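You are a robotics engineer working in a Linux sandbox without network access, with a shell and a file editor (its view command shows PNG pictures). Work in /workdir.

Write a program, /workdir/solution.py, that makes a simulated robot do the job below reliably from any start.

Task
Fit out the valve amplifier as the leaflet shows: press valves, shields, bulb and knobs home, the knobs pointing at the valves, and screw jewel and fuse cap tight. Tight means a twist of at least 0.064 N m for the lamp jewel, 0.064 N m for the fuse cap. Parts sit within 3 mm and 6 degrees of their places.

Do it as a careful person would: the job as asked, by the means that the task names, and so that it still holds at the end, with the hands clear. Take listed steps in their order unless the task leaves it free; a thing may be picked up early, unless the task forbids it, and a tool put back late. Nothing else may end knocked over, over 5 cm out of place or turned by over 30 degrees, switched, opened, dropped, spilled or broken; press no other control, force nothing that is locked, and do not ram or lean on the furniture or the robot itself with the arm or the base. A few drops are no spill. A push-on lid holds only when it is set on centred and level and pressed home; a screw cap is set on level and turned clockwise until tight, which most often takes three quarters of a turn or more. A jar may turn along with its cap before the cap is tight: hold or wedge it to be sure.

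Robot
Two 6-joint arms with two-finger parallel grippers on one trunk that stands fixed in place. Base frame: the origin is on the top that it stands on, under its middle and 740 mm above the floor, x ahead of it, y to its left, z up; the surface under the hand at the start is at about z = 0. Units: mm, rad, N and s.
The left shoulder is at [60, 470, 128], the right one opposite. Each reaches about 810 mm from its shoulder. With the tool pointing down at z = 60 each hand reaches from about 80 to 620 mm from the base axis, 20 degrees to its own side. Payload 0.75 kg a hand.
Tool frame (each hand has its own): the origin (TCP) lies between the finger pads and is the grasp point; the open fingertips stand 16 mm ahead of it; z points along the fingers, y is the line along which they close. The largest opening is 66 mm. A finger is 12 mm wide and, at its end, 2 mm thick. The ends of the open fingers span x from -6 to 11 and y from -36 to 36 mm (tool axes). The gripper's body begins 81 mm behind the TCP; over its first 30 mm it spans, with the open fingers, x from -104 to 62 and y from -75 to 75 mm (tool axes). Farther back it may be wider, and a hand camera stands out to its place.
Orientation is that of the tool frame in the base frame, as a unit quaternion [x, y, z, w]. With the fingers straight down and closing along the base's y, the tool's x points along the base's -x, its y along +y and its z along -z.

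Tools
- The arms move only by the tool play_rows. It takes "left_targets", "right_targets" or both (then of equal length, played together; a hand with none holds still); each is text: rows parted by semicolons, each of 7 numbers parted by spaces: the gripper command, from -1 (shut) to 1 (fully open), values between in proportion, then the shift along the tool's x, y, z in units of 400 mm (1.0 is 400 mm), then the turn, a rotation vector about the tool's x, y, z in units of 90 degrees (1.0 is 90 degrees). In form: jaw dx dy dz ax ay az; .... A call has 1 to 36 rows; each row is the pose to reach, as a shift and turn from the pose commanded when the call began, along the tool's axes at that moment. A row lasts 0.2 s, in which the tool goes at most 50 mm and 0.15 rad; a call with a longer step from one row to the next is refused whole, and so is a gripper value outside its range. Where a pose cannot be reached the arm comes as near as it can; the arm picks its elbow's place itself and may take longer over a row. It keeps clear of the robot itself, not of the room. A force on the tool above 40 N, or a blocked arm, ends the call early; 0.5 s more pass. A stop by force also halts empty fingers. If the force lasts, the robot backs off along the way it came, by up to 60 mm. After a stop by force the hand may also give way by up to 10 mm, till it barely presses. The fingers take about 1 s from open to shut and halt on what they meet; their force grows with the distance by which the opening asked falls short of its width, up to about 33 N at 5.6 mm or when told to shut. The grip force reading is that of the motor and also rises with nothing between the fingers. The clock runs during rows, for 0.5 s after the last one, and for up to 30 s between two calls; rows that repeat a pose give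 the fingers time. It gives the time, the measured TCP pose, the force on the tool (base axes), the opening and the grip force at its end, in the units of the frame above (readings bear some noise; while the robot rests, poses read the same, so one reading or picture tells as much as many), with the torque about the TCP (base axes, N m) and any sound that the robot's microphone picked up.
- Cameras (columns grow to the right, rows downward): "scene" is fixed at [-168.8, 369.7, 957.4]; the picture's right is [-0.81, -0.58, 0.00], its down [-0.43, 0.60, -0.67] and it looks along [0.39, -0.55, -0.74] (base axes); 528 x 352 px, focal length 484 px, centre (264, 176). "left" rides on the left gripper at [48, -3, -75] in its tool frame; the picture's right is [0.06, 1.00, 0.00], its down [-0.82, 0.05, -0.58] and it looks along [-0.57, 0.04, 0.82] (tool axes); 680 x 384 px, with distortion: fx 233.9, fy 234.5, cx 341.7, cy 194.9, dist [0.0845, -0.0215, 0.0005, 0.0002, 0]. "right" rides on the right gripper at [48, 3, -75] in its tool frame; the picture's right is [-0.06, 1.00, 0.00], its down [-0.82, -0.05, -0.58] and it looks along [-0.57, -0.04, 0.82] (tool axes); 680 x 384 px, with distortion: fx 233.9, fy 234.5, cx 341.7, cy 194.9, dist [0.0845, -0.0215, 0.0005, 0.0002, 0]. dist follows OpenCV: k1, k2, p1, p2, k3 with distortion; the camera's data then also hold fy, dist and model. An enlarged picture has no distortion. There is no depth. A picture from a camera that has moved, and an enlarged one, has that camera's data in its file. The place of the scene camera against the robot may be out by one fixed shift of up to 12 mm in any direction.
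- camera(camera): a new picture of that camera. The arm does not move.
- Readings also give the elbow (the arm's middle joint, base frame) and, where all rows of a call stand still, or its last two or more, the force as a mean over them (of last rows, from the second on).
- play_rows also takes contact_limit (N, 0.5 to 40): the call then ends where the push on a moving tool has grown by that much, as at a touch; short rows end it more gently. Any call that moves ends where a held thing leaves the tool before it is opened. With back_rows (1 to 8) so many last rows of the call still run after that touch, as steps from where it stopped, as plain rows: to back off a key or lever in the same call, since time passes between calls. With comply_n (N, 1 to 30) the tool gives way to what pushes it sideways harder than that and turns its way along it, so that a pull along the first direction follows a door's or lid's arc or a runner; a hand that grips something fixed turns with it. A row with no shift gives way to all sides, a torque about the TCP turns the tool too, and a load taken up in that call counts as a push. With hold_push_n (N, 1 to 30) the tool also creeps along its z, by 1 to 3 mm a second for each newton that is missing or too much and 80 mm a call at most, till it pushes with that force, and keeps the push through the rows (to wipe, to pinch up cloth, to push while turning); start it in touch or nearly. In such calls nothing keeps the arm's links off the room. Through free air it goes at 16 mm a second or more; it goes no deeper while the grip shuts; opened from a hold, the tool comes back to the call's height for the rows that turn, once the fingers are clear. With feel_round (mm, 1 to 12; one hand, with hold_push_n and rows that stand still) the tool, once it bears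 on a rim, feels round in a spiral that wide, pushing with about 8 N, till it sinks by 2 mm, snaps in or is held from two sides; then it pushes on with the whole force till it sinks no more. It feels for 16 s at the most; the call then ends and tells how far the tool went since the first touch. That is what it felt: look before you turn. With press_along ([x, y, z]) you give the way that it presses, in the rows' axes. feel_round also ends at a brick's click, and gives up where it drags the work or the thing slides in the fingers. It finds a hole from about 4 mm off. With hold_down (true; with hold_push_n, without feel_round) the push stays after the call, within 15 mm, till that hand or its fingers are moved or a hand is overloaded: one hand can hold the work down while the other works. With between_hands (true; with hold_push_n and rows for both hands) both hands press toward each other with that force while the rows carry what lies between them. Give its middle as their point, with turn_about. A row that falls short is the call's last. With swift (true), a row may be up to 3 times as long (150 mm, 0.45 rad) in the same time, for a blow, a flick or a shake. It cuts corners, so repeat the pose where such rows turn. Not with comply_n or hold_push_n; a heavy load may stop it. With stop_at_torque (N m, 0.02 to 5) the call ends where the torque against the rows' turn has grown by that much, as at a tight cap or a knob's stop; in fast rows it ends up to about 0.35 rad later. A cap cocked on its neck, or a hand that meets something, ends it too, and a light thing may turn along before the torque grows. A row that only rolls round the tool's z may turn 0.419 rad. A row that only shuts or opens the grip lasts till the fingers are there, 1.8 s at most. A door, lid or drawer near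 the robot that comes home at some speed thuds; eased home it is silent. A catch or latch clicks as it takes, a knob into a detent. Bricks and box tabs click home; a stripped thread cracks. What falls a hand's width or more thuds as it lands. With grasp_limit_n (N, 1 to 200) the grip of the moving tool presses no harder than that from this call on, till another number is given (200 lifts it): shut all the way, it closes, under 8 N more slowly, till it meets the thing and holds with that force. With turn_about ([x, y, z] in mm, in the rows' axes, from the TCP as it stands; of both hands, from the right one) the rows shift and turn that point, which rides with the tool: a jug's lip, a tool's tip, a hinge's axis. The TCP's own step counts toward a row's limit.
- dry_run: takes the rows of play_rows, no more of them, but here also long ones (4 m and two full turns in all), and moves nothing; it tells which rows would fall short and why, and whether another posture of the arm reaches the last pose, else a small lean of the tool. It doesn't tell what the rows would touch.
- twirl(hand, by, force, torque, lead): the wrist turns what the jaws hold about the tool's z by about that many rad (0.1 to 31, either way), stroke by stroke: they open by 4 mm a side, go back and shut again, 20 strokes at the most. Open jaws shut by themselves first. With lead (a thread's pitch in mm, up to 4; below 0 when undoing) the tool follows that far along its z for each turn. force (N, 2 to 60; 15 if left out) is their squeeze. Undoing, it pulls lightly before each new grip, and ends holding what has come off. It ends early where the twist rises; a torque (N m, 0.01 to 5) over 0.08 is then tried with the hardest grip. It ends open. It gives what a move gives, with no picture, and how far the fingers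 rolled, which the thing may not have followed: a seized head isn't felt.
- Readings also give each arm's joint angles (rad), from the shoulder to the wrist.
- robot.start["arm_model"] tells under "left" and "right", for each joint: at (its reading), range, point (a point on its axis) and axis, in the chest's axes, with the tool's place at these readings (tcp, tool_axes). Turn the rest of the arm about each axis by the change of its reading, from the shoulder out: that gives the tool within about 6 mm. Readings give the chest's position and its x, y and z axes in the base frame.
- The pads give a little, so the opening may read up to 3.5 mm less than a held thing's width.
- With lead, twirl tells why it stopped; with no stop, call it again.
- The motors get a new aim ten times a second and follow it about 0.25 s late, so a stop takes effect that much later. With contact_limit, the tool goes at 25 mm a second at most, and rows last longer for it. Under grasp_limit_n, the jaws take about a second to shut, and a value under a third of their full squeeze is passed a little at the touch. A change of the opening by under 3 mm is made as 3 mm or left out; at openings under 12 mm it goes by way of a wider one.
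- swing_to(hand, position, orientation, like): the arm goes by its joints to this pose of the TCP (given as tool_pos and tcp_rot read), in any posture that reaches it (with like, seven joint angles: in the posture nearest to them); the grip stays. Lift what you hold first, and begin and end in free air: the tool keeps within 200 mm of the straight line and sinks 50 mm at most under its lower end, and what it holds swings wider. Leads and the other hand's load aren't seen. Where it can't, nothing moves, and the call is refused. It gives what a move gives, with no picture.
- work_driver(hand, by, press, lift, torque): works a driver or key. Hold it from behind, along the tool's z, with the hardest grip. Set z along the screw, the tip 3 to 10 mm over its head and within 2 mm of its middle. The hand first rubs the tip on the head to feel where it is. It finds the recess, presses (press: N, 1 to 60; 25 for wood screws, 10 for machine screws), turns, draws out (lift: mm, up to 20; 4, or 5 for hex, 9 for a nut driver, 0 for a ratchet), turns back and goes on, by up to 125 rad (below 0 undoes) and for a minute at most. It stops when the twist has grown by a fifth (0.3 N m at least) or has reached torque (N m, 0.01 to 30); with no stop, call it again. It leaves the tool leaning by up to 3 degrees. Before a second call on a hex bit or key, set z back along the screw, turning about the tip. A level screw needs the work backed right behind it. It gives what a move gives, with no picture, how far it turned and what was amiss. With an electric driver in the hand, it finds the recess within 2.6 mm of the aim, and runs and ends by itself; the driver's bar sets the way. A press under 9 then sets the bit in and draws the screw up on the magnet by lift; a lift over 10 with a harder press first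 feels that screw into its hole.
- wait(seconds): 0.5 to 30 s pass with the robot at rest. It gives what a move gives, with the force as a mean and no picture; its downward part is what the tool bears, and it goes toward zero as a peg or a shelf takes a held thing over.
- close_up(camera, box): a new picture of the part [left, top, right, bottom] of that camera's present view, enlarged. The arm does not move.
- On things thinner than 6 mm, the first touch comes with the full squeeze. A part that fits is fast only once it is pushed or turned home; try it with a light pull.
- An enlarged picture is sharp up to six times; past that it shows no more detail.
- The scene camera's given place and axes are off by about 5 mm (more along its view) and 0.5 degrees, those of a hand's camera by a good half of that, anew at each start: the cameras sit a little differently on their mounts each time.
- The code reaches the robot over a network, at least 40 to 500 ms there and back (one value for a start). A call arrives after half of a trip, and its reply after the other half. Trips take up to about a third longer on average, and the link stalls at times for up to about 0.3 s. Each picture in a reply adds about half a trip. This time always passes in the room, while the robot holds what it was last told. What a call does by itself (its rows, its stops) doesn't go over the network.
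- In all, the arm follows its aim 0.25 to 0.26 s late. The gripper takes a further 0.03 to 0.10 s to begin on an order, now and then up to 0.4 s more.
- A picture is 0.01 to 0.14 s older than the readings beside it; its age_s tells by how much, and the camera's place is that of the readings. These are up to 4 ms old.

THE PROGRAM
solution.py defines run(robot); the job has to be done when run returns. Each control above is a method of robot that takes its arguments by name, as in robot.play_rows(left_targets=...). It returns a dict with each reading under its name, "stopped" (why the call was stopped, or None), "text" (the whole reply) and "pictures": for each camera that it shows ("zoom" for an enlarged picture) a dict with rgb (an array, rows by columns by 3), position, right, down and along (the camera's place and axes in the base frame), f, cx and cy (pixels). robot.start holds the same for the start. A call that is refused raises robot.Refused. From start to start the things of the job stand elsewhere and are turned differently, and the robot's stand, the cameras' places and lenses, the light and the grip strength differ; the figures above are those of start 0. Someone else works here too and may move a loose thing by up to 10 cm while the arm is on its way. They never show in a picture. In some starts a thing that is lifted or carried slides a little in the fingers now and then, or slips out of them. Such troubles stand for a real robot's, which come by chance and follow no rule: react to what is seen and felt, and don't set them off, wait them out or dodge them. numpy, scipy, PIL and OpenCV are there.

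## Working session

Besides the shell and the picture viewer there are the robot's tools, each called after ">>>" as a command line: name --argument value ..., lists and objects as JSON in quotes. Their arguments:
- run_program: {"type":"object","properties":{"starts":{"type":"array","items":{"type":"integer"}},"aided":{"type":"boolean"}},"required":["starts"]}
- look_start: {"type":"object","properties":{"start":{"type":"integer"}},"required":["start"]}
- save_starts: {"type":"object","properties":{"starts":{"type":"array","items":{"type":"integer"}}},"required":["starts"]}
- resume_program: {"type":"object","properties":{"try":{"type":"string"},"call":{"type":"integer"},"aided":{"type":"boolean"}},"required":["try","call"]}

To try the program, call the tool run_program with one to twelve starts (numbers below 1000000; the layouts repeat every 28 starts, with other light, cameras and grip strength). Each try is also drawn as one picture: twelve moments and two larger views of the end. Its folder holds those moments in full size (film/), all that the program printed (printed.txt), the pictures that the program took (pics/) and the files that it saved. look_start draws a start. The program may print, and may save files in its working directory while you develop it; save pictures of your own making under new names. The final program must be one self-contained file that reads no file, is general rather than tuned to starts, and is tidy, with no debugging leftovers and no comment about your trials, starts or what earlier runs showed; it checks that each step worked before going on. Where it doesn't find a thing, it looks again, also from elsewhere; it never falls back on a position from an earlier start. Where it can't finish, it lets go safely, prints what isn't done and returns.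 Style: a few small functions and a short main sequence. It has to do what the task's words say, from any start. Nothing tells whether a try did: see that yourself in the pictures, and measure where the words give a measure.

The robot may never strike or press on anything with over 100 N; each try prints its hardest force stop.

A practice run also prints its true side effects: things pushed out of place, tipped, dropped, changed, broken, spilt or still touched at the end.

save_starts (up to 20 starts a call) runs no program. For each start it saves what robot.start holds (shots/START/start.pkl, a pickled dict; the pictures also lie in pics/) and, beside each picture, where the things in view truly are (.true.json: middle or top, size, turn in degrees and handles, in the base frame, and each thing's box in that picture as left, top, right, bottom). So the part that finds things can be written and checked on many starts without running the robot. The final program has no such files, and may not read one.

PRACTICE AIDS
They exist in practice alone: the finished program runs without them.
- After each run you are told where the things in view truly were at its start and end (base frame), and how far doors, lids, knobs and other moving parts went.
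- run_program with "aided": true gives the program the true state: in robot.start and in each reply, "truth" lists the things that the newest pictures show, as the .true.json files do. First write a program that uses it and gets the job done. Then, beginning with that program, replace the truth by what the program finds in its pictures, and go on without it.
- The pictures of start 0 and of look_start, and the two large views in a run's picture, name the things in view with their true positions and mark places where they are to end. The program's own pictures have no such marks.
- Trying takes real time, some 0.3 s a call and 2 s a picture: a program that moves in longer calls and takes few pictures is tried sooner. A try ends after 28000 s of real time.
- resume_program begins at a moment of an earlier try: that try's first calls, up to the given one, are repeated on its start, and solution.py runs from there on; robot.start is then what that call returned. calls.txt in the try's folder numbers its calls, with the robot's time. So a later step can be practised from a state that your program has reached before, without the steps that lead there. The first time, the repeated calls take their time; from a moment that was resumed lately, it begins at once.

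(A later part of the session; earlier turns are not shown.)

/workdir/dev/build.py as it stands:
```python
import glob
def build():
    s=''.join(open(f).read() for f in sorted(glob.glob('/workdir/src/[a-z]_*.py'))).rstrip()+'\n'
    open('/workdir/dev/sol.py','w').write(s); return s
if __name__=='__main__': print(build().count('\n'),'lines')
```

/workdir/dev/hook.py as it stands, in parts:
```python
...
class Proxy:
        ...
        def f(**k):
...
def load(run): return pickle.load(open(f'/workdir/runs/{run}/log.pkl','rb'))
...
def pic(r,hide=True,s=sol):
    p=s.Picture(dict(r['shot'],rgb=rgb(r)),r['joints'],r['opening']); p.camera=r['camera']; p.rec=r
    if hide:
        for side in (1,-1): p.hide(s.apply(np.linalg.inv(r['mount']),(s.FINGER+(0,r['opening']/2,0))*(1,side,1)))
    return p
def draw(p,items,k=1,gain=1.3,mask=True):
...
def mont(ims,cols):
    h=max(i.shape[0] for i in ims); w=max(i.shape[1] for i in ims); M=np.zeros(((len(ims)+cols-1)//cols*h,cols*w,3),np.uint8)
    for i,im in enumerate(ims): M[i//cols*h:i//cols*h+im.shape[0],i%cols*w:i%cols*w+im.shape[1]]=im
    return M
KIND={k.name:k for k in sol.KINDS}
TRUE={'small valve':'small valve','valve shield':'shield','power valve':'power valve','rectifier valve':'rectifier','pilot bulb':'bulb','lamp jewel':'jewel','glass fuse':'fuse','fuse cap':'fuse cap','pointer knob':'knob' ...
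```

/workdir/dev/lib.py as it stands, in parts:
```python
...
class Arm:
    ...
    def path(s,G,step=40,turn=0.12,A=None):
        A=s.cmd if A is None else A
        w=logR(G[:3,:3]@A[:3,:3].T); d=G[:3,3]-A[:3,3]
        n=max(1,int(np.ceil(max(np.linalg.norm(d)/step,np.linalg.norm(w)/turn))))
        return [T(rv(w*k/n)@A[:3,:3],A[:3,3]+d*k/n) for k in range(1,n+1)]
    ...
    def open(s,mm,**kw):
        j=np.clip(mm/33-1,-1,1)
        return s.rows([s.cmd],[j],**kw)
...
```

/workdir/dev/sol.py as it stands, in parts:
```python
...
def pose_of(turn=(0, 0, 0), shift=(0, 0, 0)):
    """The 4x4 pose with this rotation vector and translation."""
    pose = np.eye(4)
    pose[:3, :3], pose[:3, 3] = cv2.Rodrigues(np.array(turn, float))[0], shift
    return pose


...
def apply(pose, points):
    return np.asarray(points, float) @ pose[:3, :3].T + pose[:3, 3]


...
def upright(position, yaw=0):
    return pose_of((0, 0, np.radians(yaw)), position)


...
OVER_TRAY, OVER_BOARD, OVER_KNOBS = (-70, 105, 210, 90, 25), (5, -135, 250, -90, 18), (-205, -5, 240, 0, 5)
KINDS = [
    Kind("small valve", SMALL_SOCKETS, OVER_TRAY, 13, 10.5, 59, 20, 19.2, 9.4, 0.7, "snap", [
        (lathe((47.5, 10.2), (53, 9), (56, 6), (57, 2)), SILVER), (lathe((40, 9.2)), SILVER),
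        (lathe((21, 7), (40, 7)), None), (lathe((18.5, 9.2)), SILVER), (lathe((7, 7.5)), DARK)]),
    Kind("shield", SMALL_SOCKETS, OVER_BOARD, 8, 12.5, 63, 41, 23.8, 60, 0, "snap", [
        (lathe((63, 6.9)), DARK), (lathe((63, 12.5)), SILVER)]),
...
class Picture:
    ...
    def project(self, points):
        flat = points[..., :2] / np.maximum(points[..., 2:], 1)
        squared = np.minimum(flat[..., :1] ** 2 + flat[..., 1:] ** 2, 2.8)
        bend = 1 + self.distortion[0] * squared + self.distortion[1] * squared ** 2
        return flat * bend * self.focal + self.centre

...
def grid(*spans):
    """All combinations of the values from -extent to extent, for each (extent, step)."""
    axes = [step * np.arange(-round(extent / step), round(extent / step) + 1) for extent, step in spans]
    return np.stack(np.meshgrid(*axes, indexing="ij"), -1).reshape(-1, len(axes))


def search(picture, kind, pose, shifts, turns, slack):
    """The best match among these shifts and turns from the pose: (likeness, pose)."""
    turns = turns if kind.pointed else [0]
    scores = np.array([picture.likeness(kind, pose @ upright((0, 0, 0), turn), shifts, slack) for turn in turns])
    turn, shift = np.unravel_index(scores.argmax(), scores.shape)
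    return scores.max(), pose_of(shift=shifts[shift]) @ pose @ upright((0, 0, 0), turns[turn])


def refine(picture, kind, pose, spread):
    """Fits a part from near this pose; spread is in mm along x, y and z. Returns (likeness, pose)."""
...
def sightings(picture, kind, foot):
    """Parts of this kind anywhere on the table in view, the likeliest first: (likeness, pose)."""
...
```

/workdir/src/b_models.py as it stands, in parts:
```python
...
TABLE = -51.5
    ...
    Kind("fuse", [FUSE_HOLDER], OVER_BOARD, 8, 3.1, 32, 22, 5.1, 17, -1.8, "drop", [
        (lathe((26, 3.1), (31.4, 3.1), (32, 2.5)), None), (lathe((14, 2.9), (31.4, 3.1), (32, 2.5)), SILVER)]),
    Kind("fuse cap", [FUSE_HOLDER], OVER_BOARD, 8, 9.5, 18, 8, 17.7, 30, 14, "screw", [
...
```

>>> run_program --starts '[1,2,3,5,7,9,12,13,14,17]' --aided true

```text
start 1: the program ran to its end; ended at 48 s after 32 calls; force stops 0; side effects: none; picture: runs/024_start1/film.png
truly, at the start (base frame, mm): glass fuse middle [356.0, -399.0, 24.0], turned -81.0 degrees; small valve middle [293.0, -27.0, 43.0], turned -87.0 degrees; valve shield middle [256.0, -469.0, 40.0], turned -81.0 degrees; small valve middle [378.0, -22.0, 43.0], turned -87.0 degrees; valve shield middle [335.0, -457.0, 40.0], turned -81.0 degrees; small valve middle [463.0, -17.0, 43.0], turned -87.0 degrees; valve shield middle [414.0, -444.0, 40.0], turned -81.0 degrees; power valve middle [290.0, 27.0, 49.0], turned -87.0 degrees; power valve middle [374.0, 32.0, 49.0], turned -87.0 degrees; rectifier valve middle [459.0, 37.0, 57.0], turned -87.0 degrees; pilot bulb middle [237.0, -417.0, 21.0], turned -81.0 degrees; lamp jewel middle [297.0, -408.0, 20.0], turned -81.0 degrees; fuse cap middle [415.0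, -389.0, 17.0], turned -81.0 degrees; pointer knob middle [175.0, -103.0, 8.0], turned -64.0 degrees; pointer knob middle [165.0, -207.0, 8.0], turned -124.0 degrees; pointer knob middle [271.0, -174.0, 8.0], turned -105.0 degrees
truly, at the end (base frame, mm): small valve middle [293.0, -27.0, 43.0], turned -87.0 degrees; valve shield middle [256.0, -469.0, 40.0], turned -81.0 degrees; small valve middle [378.0, -22.0, 43.0], turned -87.0 degrees; valve shield middle [335.0, -457.0, 40.0], turned -81.0 degrees; small valve middle [463.0, -17.0, 43.0], turned -87.0 degrees; power valve middle [290.0, 27.0, 49.0], turned -87.0 degrees; power valve middle [374.0, 32.0, 49.0], turned -87.0 degrees; rectifier valve middle [459.0, 37.0, 57.0], turned -87.0 degrees; lamp jewel middle [297.0, -408.0, 20.0], turned -81.0 degrees; pointer knob middle [175.0, -103.0, 8.0], turned -64.0 degrees; pointer knob middle [165.0, -207.0, 8.0], turned -124.0 degrees; pointer knob middle [271.0, -174.0, 8.0], turned -105.0 degrees; pointer knob middle [229.0, -263.0, 8.0], turned -5.0 degrees; pointer knob middle [244.0, -323.0, 8.0], turned -110.0 degrees; valve block middle [376.0, 6.0, 10.0], turned -87.0 degrees; middle brace middle [198.0, 475.0, 11.0], turned 0.0 degrees
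dq [-0.01 -0.23  0.09  1.26  0.32 -4.45] W [ 375.38 -207.07   51.85] 0.39 M [ 45.15  -0.88 -71.43] 48

start 2: the program ran to its end; ended at 49 s after 32 calls; force stops 0; side effects: none; picture: runs/024_start2/film.png
truly, at the start (base frame, mm): glass fuse middle [377.0, -426.0, 24.0], turned -96.0 degrees; small valve middle [196.0, -8.0, 43.0], turned -91.0 degrees; valve shield middle [262.0, -468.0, 40.0], turned -96.0 degrees; small valve middle [281.0, -10.0, 43.0], turned -91.0 degrees; valve shield middle [341.0, -476.0, 40.0], turned -96.0 degrees; small valve middle [366.0, -11.0, 43.0], turned -91.0 degrees; valve shield middle [421.0, -485.0, 40.0], turned -96.0 degrees; power valve middle [197.0, 46.0, 49.0], turned -91.0 degrees; power valve middle [282.0, 44.0, 49.0], turned -91.0 degrees; rectifier valve middle [367.0, 43.0, 57.0], turned -91.0 degrees; lamp jewel middle [317.0, -419.0, 20.0], turned -96.0 degrees; fuse cap middle [437.0, -432.0, 17.0], turned -96.0 degrees; pointer knob middle [277.0, -189.0, 8.0], turned -97.0 degrees; pointer knob middle [227.0, -103.0, 8.0], turned -153.0 degrees; pointer knob middle [274.0, -233.0, 8.0], turned -79.0 degrees; pointer knob middle [219.0, -174.0, 8.0], turned -64.0 degrees
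truly, at the end (base frame, mm): small valve middle [196.0, -8.0, 43.0], turned -91.0 degrees; valve shield middle [262.0, -468.0, 40.0], turned -96.0 degrees; small valve middle [281.0, -10.0, 43.0], turned -91.0 degrees; valve shield middle [341.0, -476.0, 40.0], turned -96.0 degrees; small valve middle [366.0, -11.0, 43.0], turned -91.0 degrees; valve shield middle [421.0, -485.0, 40.0], turned -96.0 degrees; power valve middle [197.0, 46.0, 49.0], turned -91.0 degrees; power valve middle [282.0, 44.0, 49.0], turned -91.0 degrees; rectifier valve middle [367.0, 43.0, 57.0], turned -91.0 degrees; lamp jewel middle [317.0, -419.0, 20.0], turned -96.0 degrees; pointer knob middle [277.0, -189.0, 8.0], turned -97.0 degrees; pointer knob middle [227.0, -103.0, 8.0], turned -153.0 degrees; pointer knob middle [274.0, -233.0, 8.0], turned -79.0 degrees; pointer knob middle [219.0, -174.0, 8.0], turned -64.0 degrees; pointer knob middle [157.0, -259.0, 8.0], turned -91.0 degrees; ukulele leaflet middle [617.0, 440.0, 133.0], turned -90.0 degrees
dq [ 0.    0.07 -0.22 -1.4  -0.56 -2.98] W [ 382.67 -212.72   51.67] -0.46 M [ 46.67   1.2  -76.18] 50

start 3: the program ran to its end; ended at 46 s after 32 calls; force stops 0; side effects: none; picture: runs/024_start3/film.png
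truly, at the start (base frame, mm): glass fuse middle [355.0, -412.0, 24.0], turned -72.0 degrees; small valve middle [265.0, 6.0, 43.0], turned -85.0 degrees; valve shield middle [266.0, -497.0, 40.0], turned -72.0 degrees; small valve middle [349.0, 14.0, 43.0], turned -85.0 degrees; valve shield middle [343.0, -472.0, 40.0], turned -72.0 degrees; small valve middle [434.0, 22.0, 43.0], turned -85.0 degrees; valve shield middle [419.0, -448.0, 40.0], turned -72.0 degrees; power valve middle [260.0, 60.0, 49.0], turned -85.0 degrees; power valve middle [344.0, 68.0, 49.0], turned -85.0 degrees; rectifier valve middle [429.0, 75.0, 57.0], turned -85.0 degrees; pilot bulb middle [241.0, -448.0, 21.0], turned -72.0 degrees; lamp jewel middle [298.0, -430.0, 20.0], turned -72.0 degrees; fuse cap middle [412.0, -394.0, 17.0], turned -72.0 degrees; pointer knob middle [280.0, -183.0, 8.0], turned -57.0 degrees; pointer knob middle [214.0, -159.0, 8.0], turned -103.0 degrees; pointer knob middle [193.0, -200.0, 8.0], turned -87.0 degrees
truly, at the end (base frame, mm): small valve middle [265.0, 6.0, 43.0], turned -85.0 degrees; valve shield middle [266.0, -497.0, 40.0], turned -72.0 degrees; small valve middle [349.0, 14.0, 43.0], turned -85.0 degrees; valve shield middle [343.0, -472.0, 40.0], turned -72.0 degrees; small valve middle [434.0, 22.0, 43.0], turned -85.0 degrees; valve shield middle [419.0, -448.0, 40.0], turned -72.0 degrees; power valve middle [260.0, 60.0, 49.0], turned -85.0 degrees; power valve middle [344.0, 68.0, 49.0], turned -85.0 degrees; rectifier valve middle [429.0, 75.0, 57.0], turned -85.0 degrees; lamp jewel middle [298.0, -430.0, 20.0], turned -72.0 degrees; pointer knob middle [280.0, -183.0, 8.0], turned -57.0 degrees; pointer knob middle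 [214.0, -159.0, 8.0], turned -103.0 degrees; pointer knob middle [193.0, -200.0, 8.0], turned -87.0 degrees; pointer knob middle [284.0, -235.0, 8.0], turned -34.0 degrees; pointer knob middle [208.0, -260.0, 8.0], turned -129.0 degrees; ukulele leaflet middle [617.0, 440.0, 133.0], turned -90.0 degrees
dq [ 0.01  0.54 -0.13 -3.43 -0.47  3.04] W [ 384.2  -217.47   50.12] -0.85 M [ 47.69   4.29 -70.7 ] 46

start 5: the program ran to its end; ended at 49 s after 32 calls; force stops 0; side effects: none; picture: runs/024_start5/film.png
truly, at the start (base frame, mm): glass fuse middle [363.0, -469.0, 24.0], turned -120.0 degrees; small valve middle [231.0, -12.0, 43.0], turned -81.0 degrees; valve shield middle [240.0, -462.0, 40.0], turned -120.0 degrees; small valve middle [315.0, 1.0, 43.0], turned -81.0 degrees; valve shield middle [310.0, -501.0, 40.0], turned -120.0 degrees; small valve middle [398.0, 15.0, 43.0], turned -81.0 degrees; valve shield middle [379.0, -541.0, 40.0], turned -120.0 degrees; power valve middle [222.0, 41.0, 49.0], turned -81.0 degrees; power valve middle [306.0, 55.0, 49.0], turned -81.0 degrees; rectifier valve middle [390.0, 68.0, 57.0], turned -81.0 degrees; pilot bulb middle [258.0, -410.0, 21.0], turned -120.0 degrees; lamp jewel middle [311.0, -440.0, 20.0], turned -120.0 degrees; fuse cap middle [415.0, -499.0, 17.0], turned -120.0 degrees; pointer knob middle [236.0, -90.0, 8.0], turned -60.0 degrees; pointer knob middle [174.0, -254.0, 8.0], turned -155.0 degrees; pointer knob middle [258.0, -147.0, 8.0], turned -53.0 degrees
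truly, at the end (base frame, mm): small valve middle [231.0, -12.0, 43.0], turned -81.0 degrees; valve shield middle [240.0, -462.0, 40.0], turned -120.0 degrees; small valve middle [315.0, 1.0, 43.0], turned -81.0 degrees; valve shield middle [310.0, -501.0, 40.0], turned -120.0 degrees; small valve middle [398.0, 15.0, 43.0], turned -81.0 degrees; valve shield middle [379.0, -541.0, 40.0], turned -120.0 degrees; power valve middle [222.0, 41.0, 49.0], turned -81.0 degrees; power valve middle [306.0, 55.0, 49.0], turned -81.0 degrees; rectifier valve middle [390.0, 68.0, 57.0], turned -81.0 degrees; lamp jewel middle [311.0, -440.0, 20.0], turned -120.0 degrees; fuse cap middle [415.0, -499.0, 17.0], turned -120.0 degrees; pointer knob middle [236.0, -90.0, 8.0], turned -60.0 degrees; pointer knob middle [174.0, -254.0, 8.0], turned -155.0 degrees; pointer knob middle [258.0, -147.0, 8.0], turned -53.0 degrees; pointer knob middle [181.0, -190.0, 8.0], turned -32.0 degrees; pointer knob middle [242.0, -286.0, 8.0], turned -123.0 degrees
dq [-0.   -0.14  0.1   0.58  0.74 -1.38] W [ 374.37 -209.07   51.4 ] 0.33 M [ 45.29   1.72 -72.58] 47

start 7: the program ran to its end; ended at 57 s after 32 calls; force stops 0; side effects: none; picture: runs/024_start7/film.png
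truly, at the start (base frame, mm): glass fuse middle [495.0, -413.0, 24.0], turned -79.0 degrees; small valve middle [251.0, 0.0, 43.0], turned -86.0 degrees; valve shield middle [397.0, -487.0, 40.0], turned -79.0 degrees; small valve middle [335.0, 6.0, 43.0], turned -86.0 degrees; valve shield middle [476.0, -472.0, 40.0], turned -79.0 degrees; small valve middle [420.0, 11.0, 43.0], turned -86.0 degrees; valve shield middle [554.0, -457.0, 40.0], turned -79.0 degrees; power valve middle [247.0, 54.0, 49.0], turned -86.0 degrees; power valve middle [332.0, 59.0, 49.0], turned -86.0 degrees; rectifier valve middle [417.0, 65.0, 57.0], turned -86.0 degrees; pilot bulb middle [377.0, -436.0, 21.0], turned -79.0 degrees; lamp jewel middle [436.0, -424.0, 20.0], turned -79.0 degrees; fuse cap middle [554.0, -402.0, 17.0], turned -79.0 degrees; pointer knob middle [200.0, -68.0, 8.0], turned -42.0 degrees; pointer knob middle [284.0, -163.0, 8.0], turned -131.0 degrees; pointer knob middle [211.0, -193.0, 8.0], turned -83.0 degrees
truly, at the end (base frame, mm): small valve middle [251.0, 0.0, 43.0], turned -86.0 degrees; valve shield middle [397.0, -487.0, 40.0], turned -79.0 degrees; small valve middle [335.0, 6.0, 43.0], turned -86.0 degrees; small valve middle [420.0, 11.0, 43.0], turned -86.0 degrees; valve shield middle [554.0, -457.0, 40.0], turned -79.0 degrees; power valve middle [247.0, 54.0, 49.0], turned -86.0 degrees; power valve middle [332.0, 59.0, 49.0], turned -86.0 degrees; rectifier valve middle [417.0, 65.0, 57.0], turned -86.0 degrees; lamp jewel middle [436.0, -424.0, 20.0], turned -79.0 degrees; fuse cap middle [554.0, -402.0, 17.0], turned -79.0 degrees; pointer knob middle [200.0, -68.0, 8.0], turned -42.0 degrees; pointer knob middle [284.0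, -163.0, 8.0], turned -131.0 degrees; pointer knob middle [211.0, -193.0, 8.0], turned -83.0 degrees; pointer knob middle [256.0, -252.0, 8.0], turned -9.0 degrees; pointer knob middle [244.0, -356.0, 8.0], turned -82.0 degrees; valve block middle [333.0, 34.0, 10.0], turned -86.0 degrees
dq [-0.    0.21  0.02  0.02  0.72  0.04] W [ 375.53 -210.37   49.67] 0.05 M [ 49.43   2.43 -76.11] 52

start 9: the program ran to its end; ended at 49 s after 32 calls; force stops 0; side effects: none; picture: runs/024_start9/film.png
truly, at the start (base frame, mm): glass fuse middle [320.0, -409.0, 24.0], turned -100.0 degrees; small valve middle [218.0, 7.0, 43.0], turned -101.0 degrees; valve shield middle [202.0, -442.0, 40.0], turned -100.0 degrees; small valve middle [302.0, -9.0, 43.0], turned -101.0 degrees; valve shield middle [281.0, -457.0, 40.0], turned -100.0 degrees; small valve middle [385.0, -25.0, 43.0], turned -101.0 degrees; valve shield middle [360.0, -471.0, 40.0], turned -100.0 degrees; power valve middle [229.0, 60.0, 49.0], turned -101.0 degrees; power valve middle [312.0, 44.0, 49.0], turned -101.0 degrees; rectifier valve middle [396.0, 28.0, 57.0], turned -101.0 degrees; lamp jewel middle [261.0, -398.0, 20.0], turned -100.0 degrees; fuse cap middle [379.0, -420.0, 17.0], turned -100.0 degrees; pointer knob middle [162.0, -117.0, 8.0], turned -43.0 degrees; pointer knob middle [255.0, -155.0, 8.0], turned -138.0 degrees; pointer knob middle [196.0, -209.0, 8.0], turned -82.0 degrees; pointer knob middle [244.0, -254.0, 8.0], turned 0.0 degrees
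truly, at the end (base frame, mm): small valve middle [218.0, 7.0, 43.0], turned -101.0 degrees; valve shield middle [202.0, -442.0, 40.0], turned -100.0 degrees; small valve middle [302.0, -9.0, 43.0], turned -101.0 degrees; valve shield middle [281.0, -457.0, 40.0], turned -100.0 degrees; small valve middle [385.0, -25.0, 43.0], turned -101.0 degrees; valve shield middle [360.0, -471.0, 40.0], turned -100.0 degrees; power valve middle [229.0, 60.0, 49.0], turned -101.0 degrees; power valve middle [312.0, 44.0, 49.0], turned -101.0 degrees; rectifier valve middle [396.0, 28.0, 57.0], turned -101.0 degrees; lamp jewel middle [261.0, -398.0, 20.0], turned -100.0 degrees; fuse cap middle [379.0, -420.0, 17.0], turned -100.0 degrees; pointer knob middle [162.0, -117.0, 8.0], turned -43.0 degrees; pointer knob middle [255.0, -155.0, 8.0], turned -138.0 degrees; pointer knob middle [196.0, -209.0, 8.0], turned -82.0 degrees; pointer knob middle [244.0, -254.0, 8.0], turned 0.0 degrees; pointer knob middle [155.0, -271.0, 8.0], turned -136.0 degrees
dq [-0.   -0.27 -0.65  0.89  1.18 -0.44] W [ 376.99 -207.85   54.4 ] 0.25 M [ 47.8    0.46 -71.17] 50

start 12: the program ran to its end; ended at 55 s after 32 calls; force stops 0; side effects: none; picture: runs/024_start12/film.png
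truly, at the start (base frame, mm): glass fuse middle [374.0, -435.0, 24.0], turned -96.0 degrees; small valve middle [210.0, 18.0, 43.0], turned -89.0 degrees; valve shield middle [259.0, -477.0, 40.0], turned -96.0 degrees; small valve middle [295.0, 20.0, 43.0], turned -89.0 degrees; valve shield middle [338.0, -485.0, 40.0], turned -96.0 degrees; small valve middle [380.0, 23.0, 43.0], turned -89.0 degrees; valve shield middle [418.0, -493.0, 40.0], turned -96.0 degrees; power valve middle [208.0, 72.0, 49.0], turned -89.0 degrees; power valve middle [293.0, 74.0, 49.0], turned -89.0 degrees; rectifier valve middle [378.0, 77.0, 57.0], turned -89.0 degrees; pilot bulb middle [255.0, -422.0, 21.0], turned -96.0 degrees; lamp jewel middle [314.0, -428.0, 20.0], turned -96.0 degrees; fuse cap middle [434.0, -441.0, 17.0], turned -96.0 degrees; pointer knob middle [161.0, -194.0, 8.0], turned -96.0 degrees; pointer knob middle [287.0, -166.0, 8.0], turned -141.0 degrees; pointer knob middle [206.0, -127.0, 8.0], turned -109.0 degrees
truly, at the end (base frame, mm): small valve middle [210.0, 18.0, 43.0], turned -89.0 degrees; valve shield middle [259.0, -477.0, 40.0], turned -96.0 degrees; small valve middle [295.0, 20.0, 43.0], turned -89.0 degrees; small valve middle [380.0, 23.0, 43.0], turned -89.0 degrees; valve shield middle [418.0, -493.0, 40.0], turned -96.0 degrees; power valve middle [208.0, 72.0, 49.0], turned -89.0 degrees; power valve middle [293.0, 74.0, 49.0], turned -89.0 degrees; rectifier valve middle [378.0, 77.0, 57.0], turned -89.0 degrees; lamp jewel middle [314.0, -428.0, 20.0], turned -96.0 degrees; pointer knob middle [161.0, -194.0, 8.0], turned -96.0 degrees; pointer knob middle [287.0, -166.0, 8.0], turned -141.0 degrees; pointer knob middle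 [206.0, -127.0, 8.0], turned -109.0 degrees; pointer knob middle [266.0, -248.0, 8.0], turned -1.0 degrees; pointer knob middle [175.0, -266.0, 8.0], turned -101.0 degrees; valve block middle [294.0, 48.0, 10.0], turned -89.0 degrees; middle brace middle [198.0, 475.0, 11.0], turned 0.0 degrees
dq [-0.   -0.01 -0.06 -0.7  -2.3  -3.01] W [ 386.85 -210.7    51.77] -0.31 M [ 47.47   2.42 -75.42] 53

start 13: the program ran to its end; ended at 46 s after 32 calls; force stops 0; side effects: none; picture: runs/024_start13/film.png
truly, at the start (base frame, mm): glass fuse middle [329.0, -455.0, 24.0], turned -88.0 degrees; small valve middle [261.0, 19.0, 43.0], turned -100.0 degrees; valve shield middle [221.0, -512.0, 40.0], turned -88.0 degrees; small valve middle [345.0, 4.0, 43.0], turned -100.0 degrees; valve shield middle [301.0, -510.0, 40.0], turned -88.0 degrees; small valve middle [429.0, -11.0, 43.0], turned -100.0 degrees; valve shield middle [381.0, -507.0, 40.0], turned -88.0 degrees; power valve middle [271.0, 72.0, 49.0], turned -100.0 degrees; power valve middle [355.0, 57.0, 49.0], turned -100.0 degrees; rectifier valve middle [438.0, 42.0, 57.0], turned -100.0 degrees; pilot bulb middle [209.0, -459.0, 21.0], turned -88.0 degrees; lamp jewel middle [269.0, -457.0, 20.0], turned -88.0 degrees; fuse cap middle [389.0, -453.0, 17.0], turned -88.0 degrees; pointer knob middle [279.0, -206.0, 8.0], turned -33.0 degrees; pointer knob middle [239.0, -134.0, 8.0], turned -143.0 degrees; pointer knob middle [220.0, -208.0, 8.0], turned -52.0 degrees
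truly, at the end (base frame, mm): small valve middle [261.0, 19.0, 43.0], turned -100.0 degrees; valve shield middle [221.0, -512.0, 40.0], turned -88.0 degrees; small valve middle [345.0, 4.0, 43.0], turned -100.0 degrees; valve shield middle [301.0, -510.0, 40.0], turned -88.0 degrees; small valve middle [429.0, -11.0, 43.0], turned -100.0 degrees; valve shield middle [381.0, -507.0, 40.0], turned -88.0 degrees; power valve middle [271.0, 72.0, 49.0], turned -100.0 degrees; power valve middle [355.0, 57.0, 49.0], turned -100.0 degrees; rectifier valve middle [438.0, 42.0, 57.0], turned -100.0 degrees; lamp jewel middle [269.0, -457.0, 20.0], turned -88.0 degrees; fuse cap middle [389.0, -453.0, 17.0], turned -88.0 degrees; pointer knob middle [279.0, -206.0, 8.0], turned -33.0 degrees; pointer knob middle [239.0, -134.0, 8.0], turned -143.0 degrees; pointer knob middle [220.0, -208.0, 8.0], turned -52.0 degrees; pointer knob middle [186.0, -264.0, 8.0], turned -1.0 degrees; pointer knob middle [171.0, -329.0, 8.0], turned -131.0 degrees
dq [ 0.    0.17 -0.67 -1.63 -1.5  -0.28] W [ 388.37 -214.11   52.75] -0.38 M [ 48.19   3.41 -77.75] 47

start 14: the program ran to its end; ended at 58 s after 32 calls; force stops 0; side effects: none; picture: runs/024_start14/film.png
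truly, at the start (base frame, mm): glass fuse middle [364.0, -438.0, 24.0], turned -80.0 degrees; small valve middle [253.0, -19.0, 43.0], turned -81.0 degrees; valve shield middle [265.0, -510.0, 40.0], turned -80.0 degrees; small valve middle [337.0, -6.0, 43.0], turned -81.0 degrees; valve shield middle [344.0, -497.0, 40.0], turned -80.0 degrees; small valve middle [421.0, 8.0, 43.0], turned -81.0 degrees; valve shield middle [423.0, -483.0, 40.0], turned -80.0 degrees; power valve middle [245.0, 34.0, 49.0], turned -81.0 degrees; power valve middle [329.0, 48.0, 49.0], turned -81.0 degrees; rectifier valve middle [412.0, 61.0, 57.0], turned -81.0 degrees; lamp jewel middle [305.0, -449.0, 20.0], turned -80.0 degrees; fuse cap middle [423.0, -428.0, 17.0], turned -80.0 degrees; pointer knob middle [188.0, -86.0, 8.0], turned -73.0 degrees; pointer knob middle [287.0, -207.0, 8.0], turned -142.0 degrees; pointer knob middle [202.0, -218.0, 8.0], turned -78.0 degrees; pointer knob middle [249.0, -272.0, 8.0], turned -59.0 degrees
truly, at the end (base frame, mm): small valve middle [253.0, -19.0, 43.0], turned -81.0 degrees; valve shield middle [265.0, -510.0, 40.0], turned -80.0 degrees; small valve middle [337.0, -6.0, 43.0], turned -81.0 degrees; valve shield middle [344.0, -497.0, 40.0], turned -80.0 degrees; small valve middle [421.0, 8.0, 43.0], turned -81.0 degrees; power valve middle [245.0, 34.0, 49.0], turned -81.0 degrees; power valve middle [329.0, 48.0, 49.0], turned -81.0 degrees; rectifier valve middle [412.0, 61.0, 57.0], turned -81.0 degrees; lamp jewel middle [305.0, -449.0, 20.0], turned -80.0 degrees; fuse cap middle [423.0, -428.0, 17.0], turned -80.0 degrees; pointer knob middle [188.0, -86.0, 8.0], turned -73.0 degrees; pointer knob middle [287.0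, -207.0, 8.0], turned -142.0 degrees; pointer knob middle [202.0, -218.0, 8.0], turned -78.0 degrees; pointer knob middle [249.0, -272.0, 8.0], turned -59.0 degrees; pointer knob middle [237.0, -356.0, 8.0], turned -95.0 degrees; ukulele leaflet middle [617.0, 440.0, 133.0], turned -90.0 degrees
dq [-0.   -0.29 -0.17 -0.9   0.91 -3.25] W [ 377.28 -212.77   53.25] -0.34 M [ 48.44   4.77 -77.97] 53

start 17: the program ran to its end; ended at 49 s after 32 calls; force stops 0; side effects: none; picture: runs/024_start17/film.png
truly, at the start (base frame, mm): glass fuse middle [377.0, -426.0, 24.0], turned -82.0 degrees; small valve middle [291.0, 15.0, 43.0], turned -90.0 degrees; valve shield middle [275.0, -495.0, 40.0], turned -82.0 degrees; small valve middle [376.0, 15.0, 43.0], turned -90.0 degrees; valve shield middle [355.0, -484.0, 40.0], turned -82.0 degrees; small valve middle [461.0, 16.0, 43.0], turned -90.0 degrees; valve shield middle [434.0, -472.0, 40.0], turned -82.0 degrees; power valve middle [291.0, 69.0, 49.0], turned -90.0 degrees; power valve middle [376.0, 69.0, 49.0], turned -90.0 degrees; rectifier valve middle [461.0, 70.0, 57.0], turned -90.0 degrees; pilot bulb middle [258.0, -443.0, 21.0], turned -82.0 degrees; lamp jewel middle [317.0, -434.0, 20.0], turned -82.0 degrees; fuse cap middle [436.0, -417.0, 17.0], turned -82.0 degrees; pointer knob middle [216.0, -48.0, 8.0], turned -75.0 degrees; pointer knob middle [239.0, -128.0, 8.0], turned -103.0 degrees; pointer knob middle [249.0, -208.0, 8.0], turned -83.0 degrees
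truly, at the end (base frame, mm): small valve middle [291.0, 15.0, 43.0], turned -90.0 degrees; valve shield middle [275.0, -495.0, 40.0], turned -82.0 degrees; small valve middle [376.0, 15.0, 43.0], turned -90.0 degrees; valve shield middle [355.0, -484.0, 40.0], turned -82.0 degrees; small valve middle [461.0, 16.0, 43.0], turned -90.0 degrees; power valve middle [291.0, 69.0, 49.0], turned -90.0 degrees; power valve middle [376.0, 69.0, 49.0], turned -90.0 degrees; rectifier valve middle [461.0, 70.0, 57.0], turned -90.0 degrees; lamp jewel middle [317.0, -434.0, 20.0], turned -82.0 degrees; pointer knob middle [216.0, -48.0, 8.0], turned -75.0 degrees; pointer knob middle [239.0, -128.0, 8.0], turned -103.0 degrees; pointer knob middle [249.0, -208.0, 8.0], turned -83.0 degrees; pointer knob middle [170.0, -215.0, 8.0], turned -36.0 degrees; pointer knob middle [245.0, -300.0, 8.0], turned -106.0 degrees; ukulele leaflet middle [617.0, 440.0, 133.0], turned -90.0 degrees; valve block middle [376.0, 43.0, 10.0], turned -90.0 degrees
dq [-0.01  0.04 -0.29  2.59  0.04 -4.04] W [ 376.66 -202.28   51.53] 0.68 M [ 48.56   0.77 -75.21] 48
```

```bash
cd /workdir; cat > dev/t_find.py <<'E'
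from hook import *
from sol import *
import glob
runs=sys.argv[1:] or [os.path.basename(d) for d in sorted(glob.glob('/workdir/runs/024_*'))]
ims=[]
for run in runs:
    L=[r for r in load(run) if r['tag']=='lookout']; out=run
    for r,l in zip(L,(OVER_BOARD,OVER_KNOBS,OVER_TRAY)):
        p=pic(r); items=[]
        for k in KINDS:
            if k.lookout!=l: continue
            t=time.time(); F=sightings(p,k,k.foot); t=time.time()-t
            n=len(k.places); out+=' | %s %s/%.2f'%(k.name[:6],' '.join('%.2f'%f[0] for f in F[:n]),F[n][0] if len(F)>n else 0)
            items+=[(k,f[1],'%s %.2f'%(k.name[:6],f[0])) for f in F[:n]]
        ims.append(draw(p,items,mask=False))
    print(out,round(t,1),flush=True)
for i in range(0,len(ims),12): cv2.imwrite(f'/workdir/view/f{i//12}.png',mont(ims[i:i+12],3))
E
cd dev; time python t_find.py
```

```text
024_start1 | shield 1.00 1.00 1.00/0.44 | bulb 0.82/0.49 | jewel 0.88/0.56 | fuse 1.00/0.78 | fuse c 0.92/0.59 | knob 0.89 0.89 0.86 0.83 0.70/0.34 | small  0.78 0.62 0.46/0.43 | power  0.82 0.77/0.49 | rectif 0.87/0.68 0.7
024_start12 | shield 1.00 1.00 1.00/0.40 | bulb 0.84/0.57 | jewel 0.98/0.59 | fuse 1.00/0.84 | fuse c 1.00/0.62 | knob 0.91 0.89 0.80 0.79 0.75/0.36 | small  0.65 0.54 0.49/0.43 | power  0.76 0.71/0.46 | rectif 0.76/0.57 0.7
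024_start13 | shield 1.00 1.00 1.00/0.45 | bulb 0.83/0.63 | jewel 1.00/0.57 | fuse 0.92/0.89 | fuse c 0.99/0.49 | knob 0.95 0.92 0.91 0.78 0.73/0.34 | small  0.78 0.64 0.49/0.43 | power  0.85 0.83/0.45 | rectif 0.83/0.60 0.7
024_start14 | shield 1.00 1.00 1.00/0.46 | bulb 0.85/0.58 | jewel 1.00/0.54 | fuse 0.97/0.82 | fuse c 0.99/0.55 | knob 0.90 0.85 0.80 0.78 0.72/0.37 | small  0.75 0.58 0.44/0.43 | power  0.89 0.80/0.51 | rectif 0.86/0.61 0.7
024_start17 | shield 1.00 1.00 1.00/0.43 | bulb 0.85/0.57 | jewel 0.99/0.83 | fuse 1.00/0.96 | fuse c 1.00/0.61 | knob 0.91 0.82 0.80 0.79 0.67/0.36 | small  0.76 0.66 0.54/0.44 | power  0.85 0.79/0.44 | rectif 0.83/0.55 0.8
024_start2 | shield 1.00 1.00 1.00/0.40 | bulb 0.82/0.56 | jewel 0.96/0.60 | fuse 1.00/0.93 | fuse c 1.00/0.52 | knob 0.85 0.80 0.76 0.72 0.69/0.34 | small  0.54 0.50 0.48/0.45 | power  0.82 0.70/0.50 | rectif 0.88/0.61 0.7
024_start3 | shield 1.00 1.00 1.00/0.40 | bulb 0.73/0.52 | jewel 1.00/0.54 | fuse 1.00/0.82 | fuse c 0.94/0.58 | knob 0.98 0.97 0.88 0.85 0.79/0.37 | small  0.78 0.60 0.49/0.45 | power  0.82 0.78/0.44 | rectif 0.79/0.57 0.7
024_start5 | shield 1.00 1.00 1.00/0.41 | bulb 0.86/0.65 | jewel 0.98/0.81 | fuse 0.95/0.87 | fuse c 1.00/0.61 | knob 0.95 0.94 0.91 0.88 0.86/0.35 | small  0.71 0.57 0.45/0.40 | power  0.85 0.84/0.50 | rectif 0.83/0.56 0.7
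024_start7 | shield 1.00 1.00 1.00/0.43 | bulb 0.89/0.56 | jewel 0.91/0.59 | fuse 1.00/0.82 | fuse c 1.00/0.56 | knob 0.90 0.84 0.70 0.67 0.59/0.38 | small  0.70 0.55 0.47/0.44 | power  0.83 0.80/0.48 | rectif 0.84/0.58 0.7
024_start9 | shield 1.00 1.00 1.00/0.51 | bulb 0.70/0.63 | jewel 0.95/0.49 | fuse 1.00/0.92 | fuse c 0.93/0.55 | knob 0.95 0.92 0.89 0.73 0.63/0.35 | small  0.56 0.56 0.53/0.43 | power  0.81 0.77/0.54 | rectif 0.86/0.53 0.7
real	2m5.067s
user	2m4.685s
sys	0m0.552s
```

View /workdir/view/f2.png

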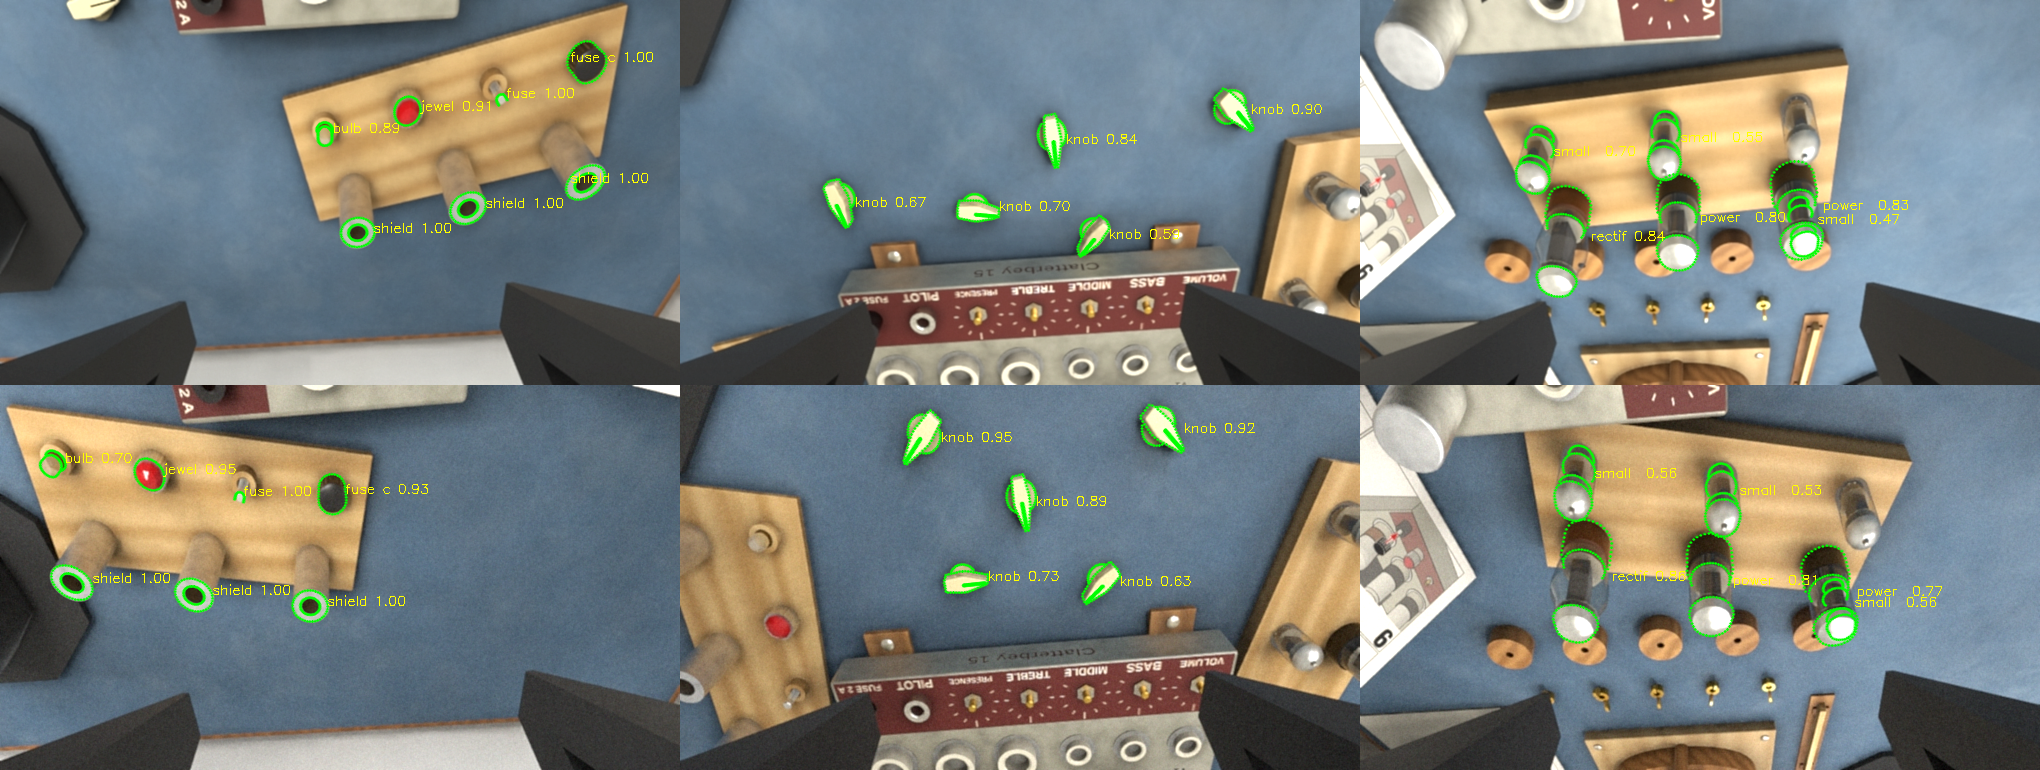

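```bash
cd /workdir; cat > dev/t_col.py <<'E'
from hook import *
from sol import *
import glob,collections
from scipy.optimize import least_squares
def truths(run):
    L=load(run); Tt={}
    for r in L:
        for t in r['truth'] or []:
            if t['name'] in TRUE: Tt[tuple(t['centre'])]=t
    return L,list(Tt.values())
if __name__=='__main__':
  C=collections.defaultdict(list); GT={}
  for d in sorted(glob.glob('/workdir/runs/024_*')):
    run=os.path.basename(d); L,Tt=truths(run); L=[r for r in L if r['tag']=='lookout']; GT[run]=[]
    for r,l in zip(L,(OVER_BOARD,OVER_KNOBS,OVER_TRAY)):
        p=pic(r); A=[];B=[]
        mine=[(KIND[TRUE[t['name']]],inv(r['chassis'])@upright(t['centre'],t['yaw']+90)) for t in Tt if KIND[TRUE[t['name']]].lookout==l]
        for k,P in mine:
            P[2,3]=TABLE+k.foot
            if k.pointed: P[:]=P@pose_of(shift=(-3,0,0))
            if k.name in('shield','jewel','fuse cap','power valve','rectifier','knob'):
                s,Q=search(p,k,P,grid((12,1),(12,1),(0,1)),[0],1); s,Q=refine(p,k,Q,(3,3,.5)); A.append(P[:2,3]);B.append(Q[:2,3])
        D=np.array(B)-A; print(run,len(mine),'off',D.mean(0),'sd',D.std(0))
        for k,P in mine:
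            P[:2,3]+=D.mean(0); GT[run].append((k.name,P))
            cover=np.zeros(p.colours.shape[:2],np.uint8)
            for j,(pts,c) in enumerate(k.solids):
                m=np.zeros_like(cover); cv2.fillConvexPoly(m,cv2.convexHull(p.project(apply(inv(p.camera)@P,pts)).round().astype(np.int32)),1)
                s=cv2.erode(m&~cover,np.ones((2,2)))>0; cover|=m
                if s.sum()>2: C[k.name,j].append(np.nanmedian(p.colours[s],0))
  for k,v in C.items(): v=np.array(v); print(k,np.nanmedian(v,0).round(),np.nanpercentile(v.mean(1),[5,95]).round(),'chroma sd',np.nanstd(np.log(v[:,[0,2]]+10)-np.log(v[:,1:2]+10),0))
  pickle.dump(GT,open('gt.pkl','wb'))
E
cd dev; sed -i 's/(lathe((26, 3.1), (31.4, 3.1), (32, 2.5)), None), //' ../src/b_models.py; python build.py; python t_col.py 2>&1 | grep -v Warn
```

```text
602 lines
024_start1 7 off [-2.22  1.78] sd [0.63 0.53]
024_start1 5 off [-2.33  1.97] sd [0.37 0.33]
024_start1 6 off [-3.83  3.81] sd [0.71 0.61]
024_start12 7 off [ 7.54 -0.78] sd [0.47 0.91]
024_start12 5 off [ 9.1 -0.4] sd [0.53 0.55]
024_start12 6 off [10.49  1.65] sd [0.56 0.86]
024_start13 7 off [ 8.42 -4.48] sd [0.7  1.11]
024_start13 5 off [10.1  -3.53] sd [0.86 0.25]
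024_start13 6 off [12.3  -2.47] sd [0.45 0.57]
024_start14 7 off [-2.42 -2.27] sd [0.62 0.87]
024_start14 5 off [-0.38 -2.69] sd [0.64 0.36]
024_start14 6 off [ 0.78 -1.42] sd [0.7 0.2]
024_start17 7 off [1.38 6.74] sd [0.53 0.64]
024_start17 5 off [-1.02  5.87] sd [0.86 0.6 ]
024_start17 6 off [-4.31  9.1 ] sd [0.37 0.94]
024_start2 7 off [ 1.99 -2.71] sd [0.6  0.22]
024_start2 5 off [ 5.43 -1.96] sd [0.37 0.37]
024_start2 6 off [ 6.81 -0.86] sd [0.49 0.94]
024_start3 7 off [ 1.64 -7.05] sd [0.48 0.75]
024_start3 5 off [ 6.64 -5.23] sd [0.87 0.64]
024_start3 6 off [11.53 -4.62] sd [0.92 1.09]
024_start5 7 off [-3.49 -0.3 ] sd [0.31 1.  ]
024_start5 5 off [-3.15  0.48] sd [0.56 0.42]
024_start5 6 off [-4.54  2.43] sd [0.47 0.68]
024_start7 7 off [-2.96 -0.6 ] sd [0.66 0.57]
024_start7 5 off [-1.39 -0.28] sd [0.38 0.92]
024_start7 6 off [-2.48  2.14] sd [0.49 0.3 ]
024_start9 7 off [0.83 2.42] sd [0.57 0.56]
024_start9 5 off [-0.83  0.97] sd [0.6  0.34]
024_start9 6 off [-2.32  2.48] sd [0.45 0.64]
('shield', 0) [49. 40. 30.] [30. 51.] chroma sd [0.02 0.03]
('shield', 1) [167. 162. 156.] [140. 190.] chroma sd [0.01 0.01]
('jewel', 0) [173.  46.  44.] [ 76. 103.] chroma sd [0.03 0.01]
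('fuse', 0) [157. 132. 106.] [113. 151.] chroma sd [0.03 0.04]
('fuse cap', 0) [53. 48. 44.] [42. 58.] chroma sd [0.02 0.01]
('bulb', 0) [171. 143. 105.] [122. 159.] chroma sd [0.02 0.02]
('bulb', 1) [120.  82.  44.] [ 67. 108.] chroma sd [0.05 0.1 ]
('knob', 0) [173. 162. 126.] [119. 201.] chroma sd [0.02 0.05]
('knob', 1) [227. 215. 169.] [150. 239.] chroma sd [0.02 0.03]
('knob', 2) [154. 145. 115.] [100. 180.] chroma sd [0.02 0.04]
('small valve', 0) [158. 152. 140.] [134. 182.] chroma sd [0.01 0.01]
('small valve', 1) [97. 90. 80.] [ 74. 122.] chroma sd [0.02 0.02]
('small valve', 2) [83. 72. 60.] [62. 87.] chroma sd [0.03 0.03]
('small valve', 3) [117.  99.  81.] [ 84. 117.] chroma sd [0.03 0.04]
('small valve', 4) [94. 82. 67.] [ 69. 101.] chroma sd [0.04 0.05]
('power valve', 0) [183. 179. 166.] [157. 210.] chroma sd [0.01 0.01]
('power valve', 1) [78. 72. 65.] [61. 86.] chroma sd [0.03 0.03]
('power valve', 2) [104.  93.  79.] [ 80. 112.] chroma sd [0.03 0.04]
('power valve', 3) [49. 41. 31.] [34. 53.] chroma sd [0.02 0.04]
('rectifier', 0) [180. 175. 163.] [158. 206.] chroma sd [0.01 0.01]
('rectifier', 1) [75. 71. 68.] [66. 88.] chroma sd [0.02 0.02]
('rectifier', 2) [94. 85. 73.] [ 78. 110.] chroma sd [0.02 0.04]
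('rectifier', 3) [74. 49. 29.] [45. 61.] chroma sd [0.02 0.04]
```

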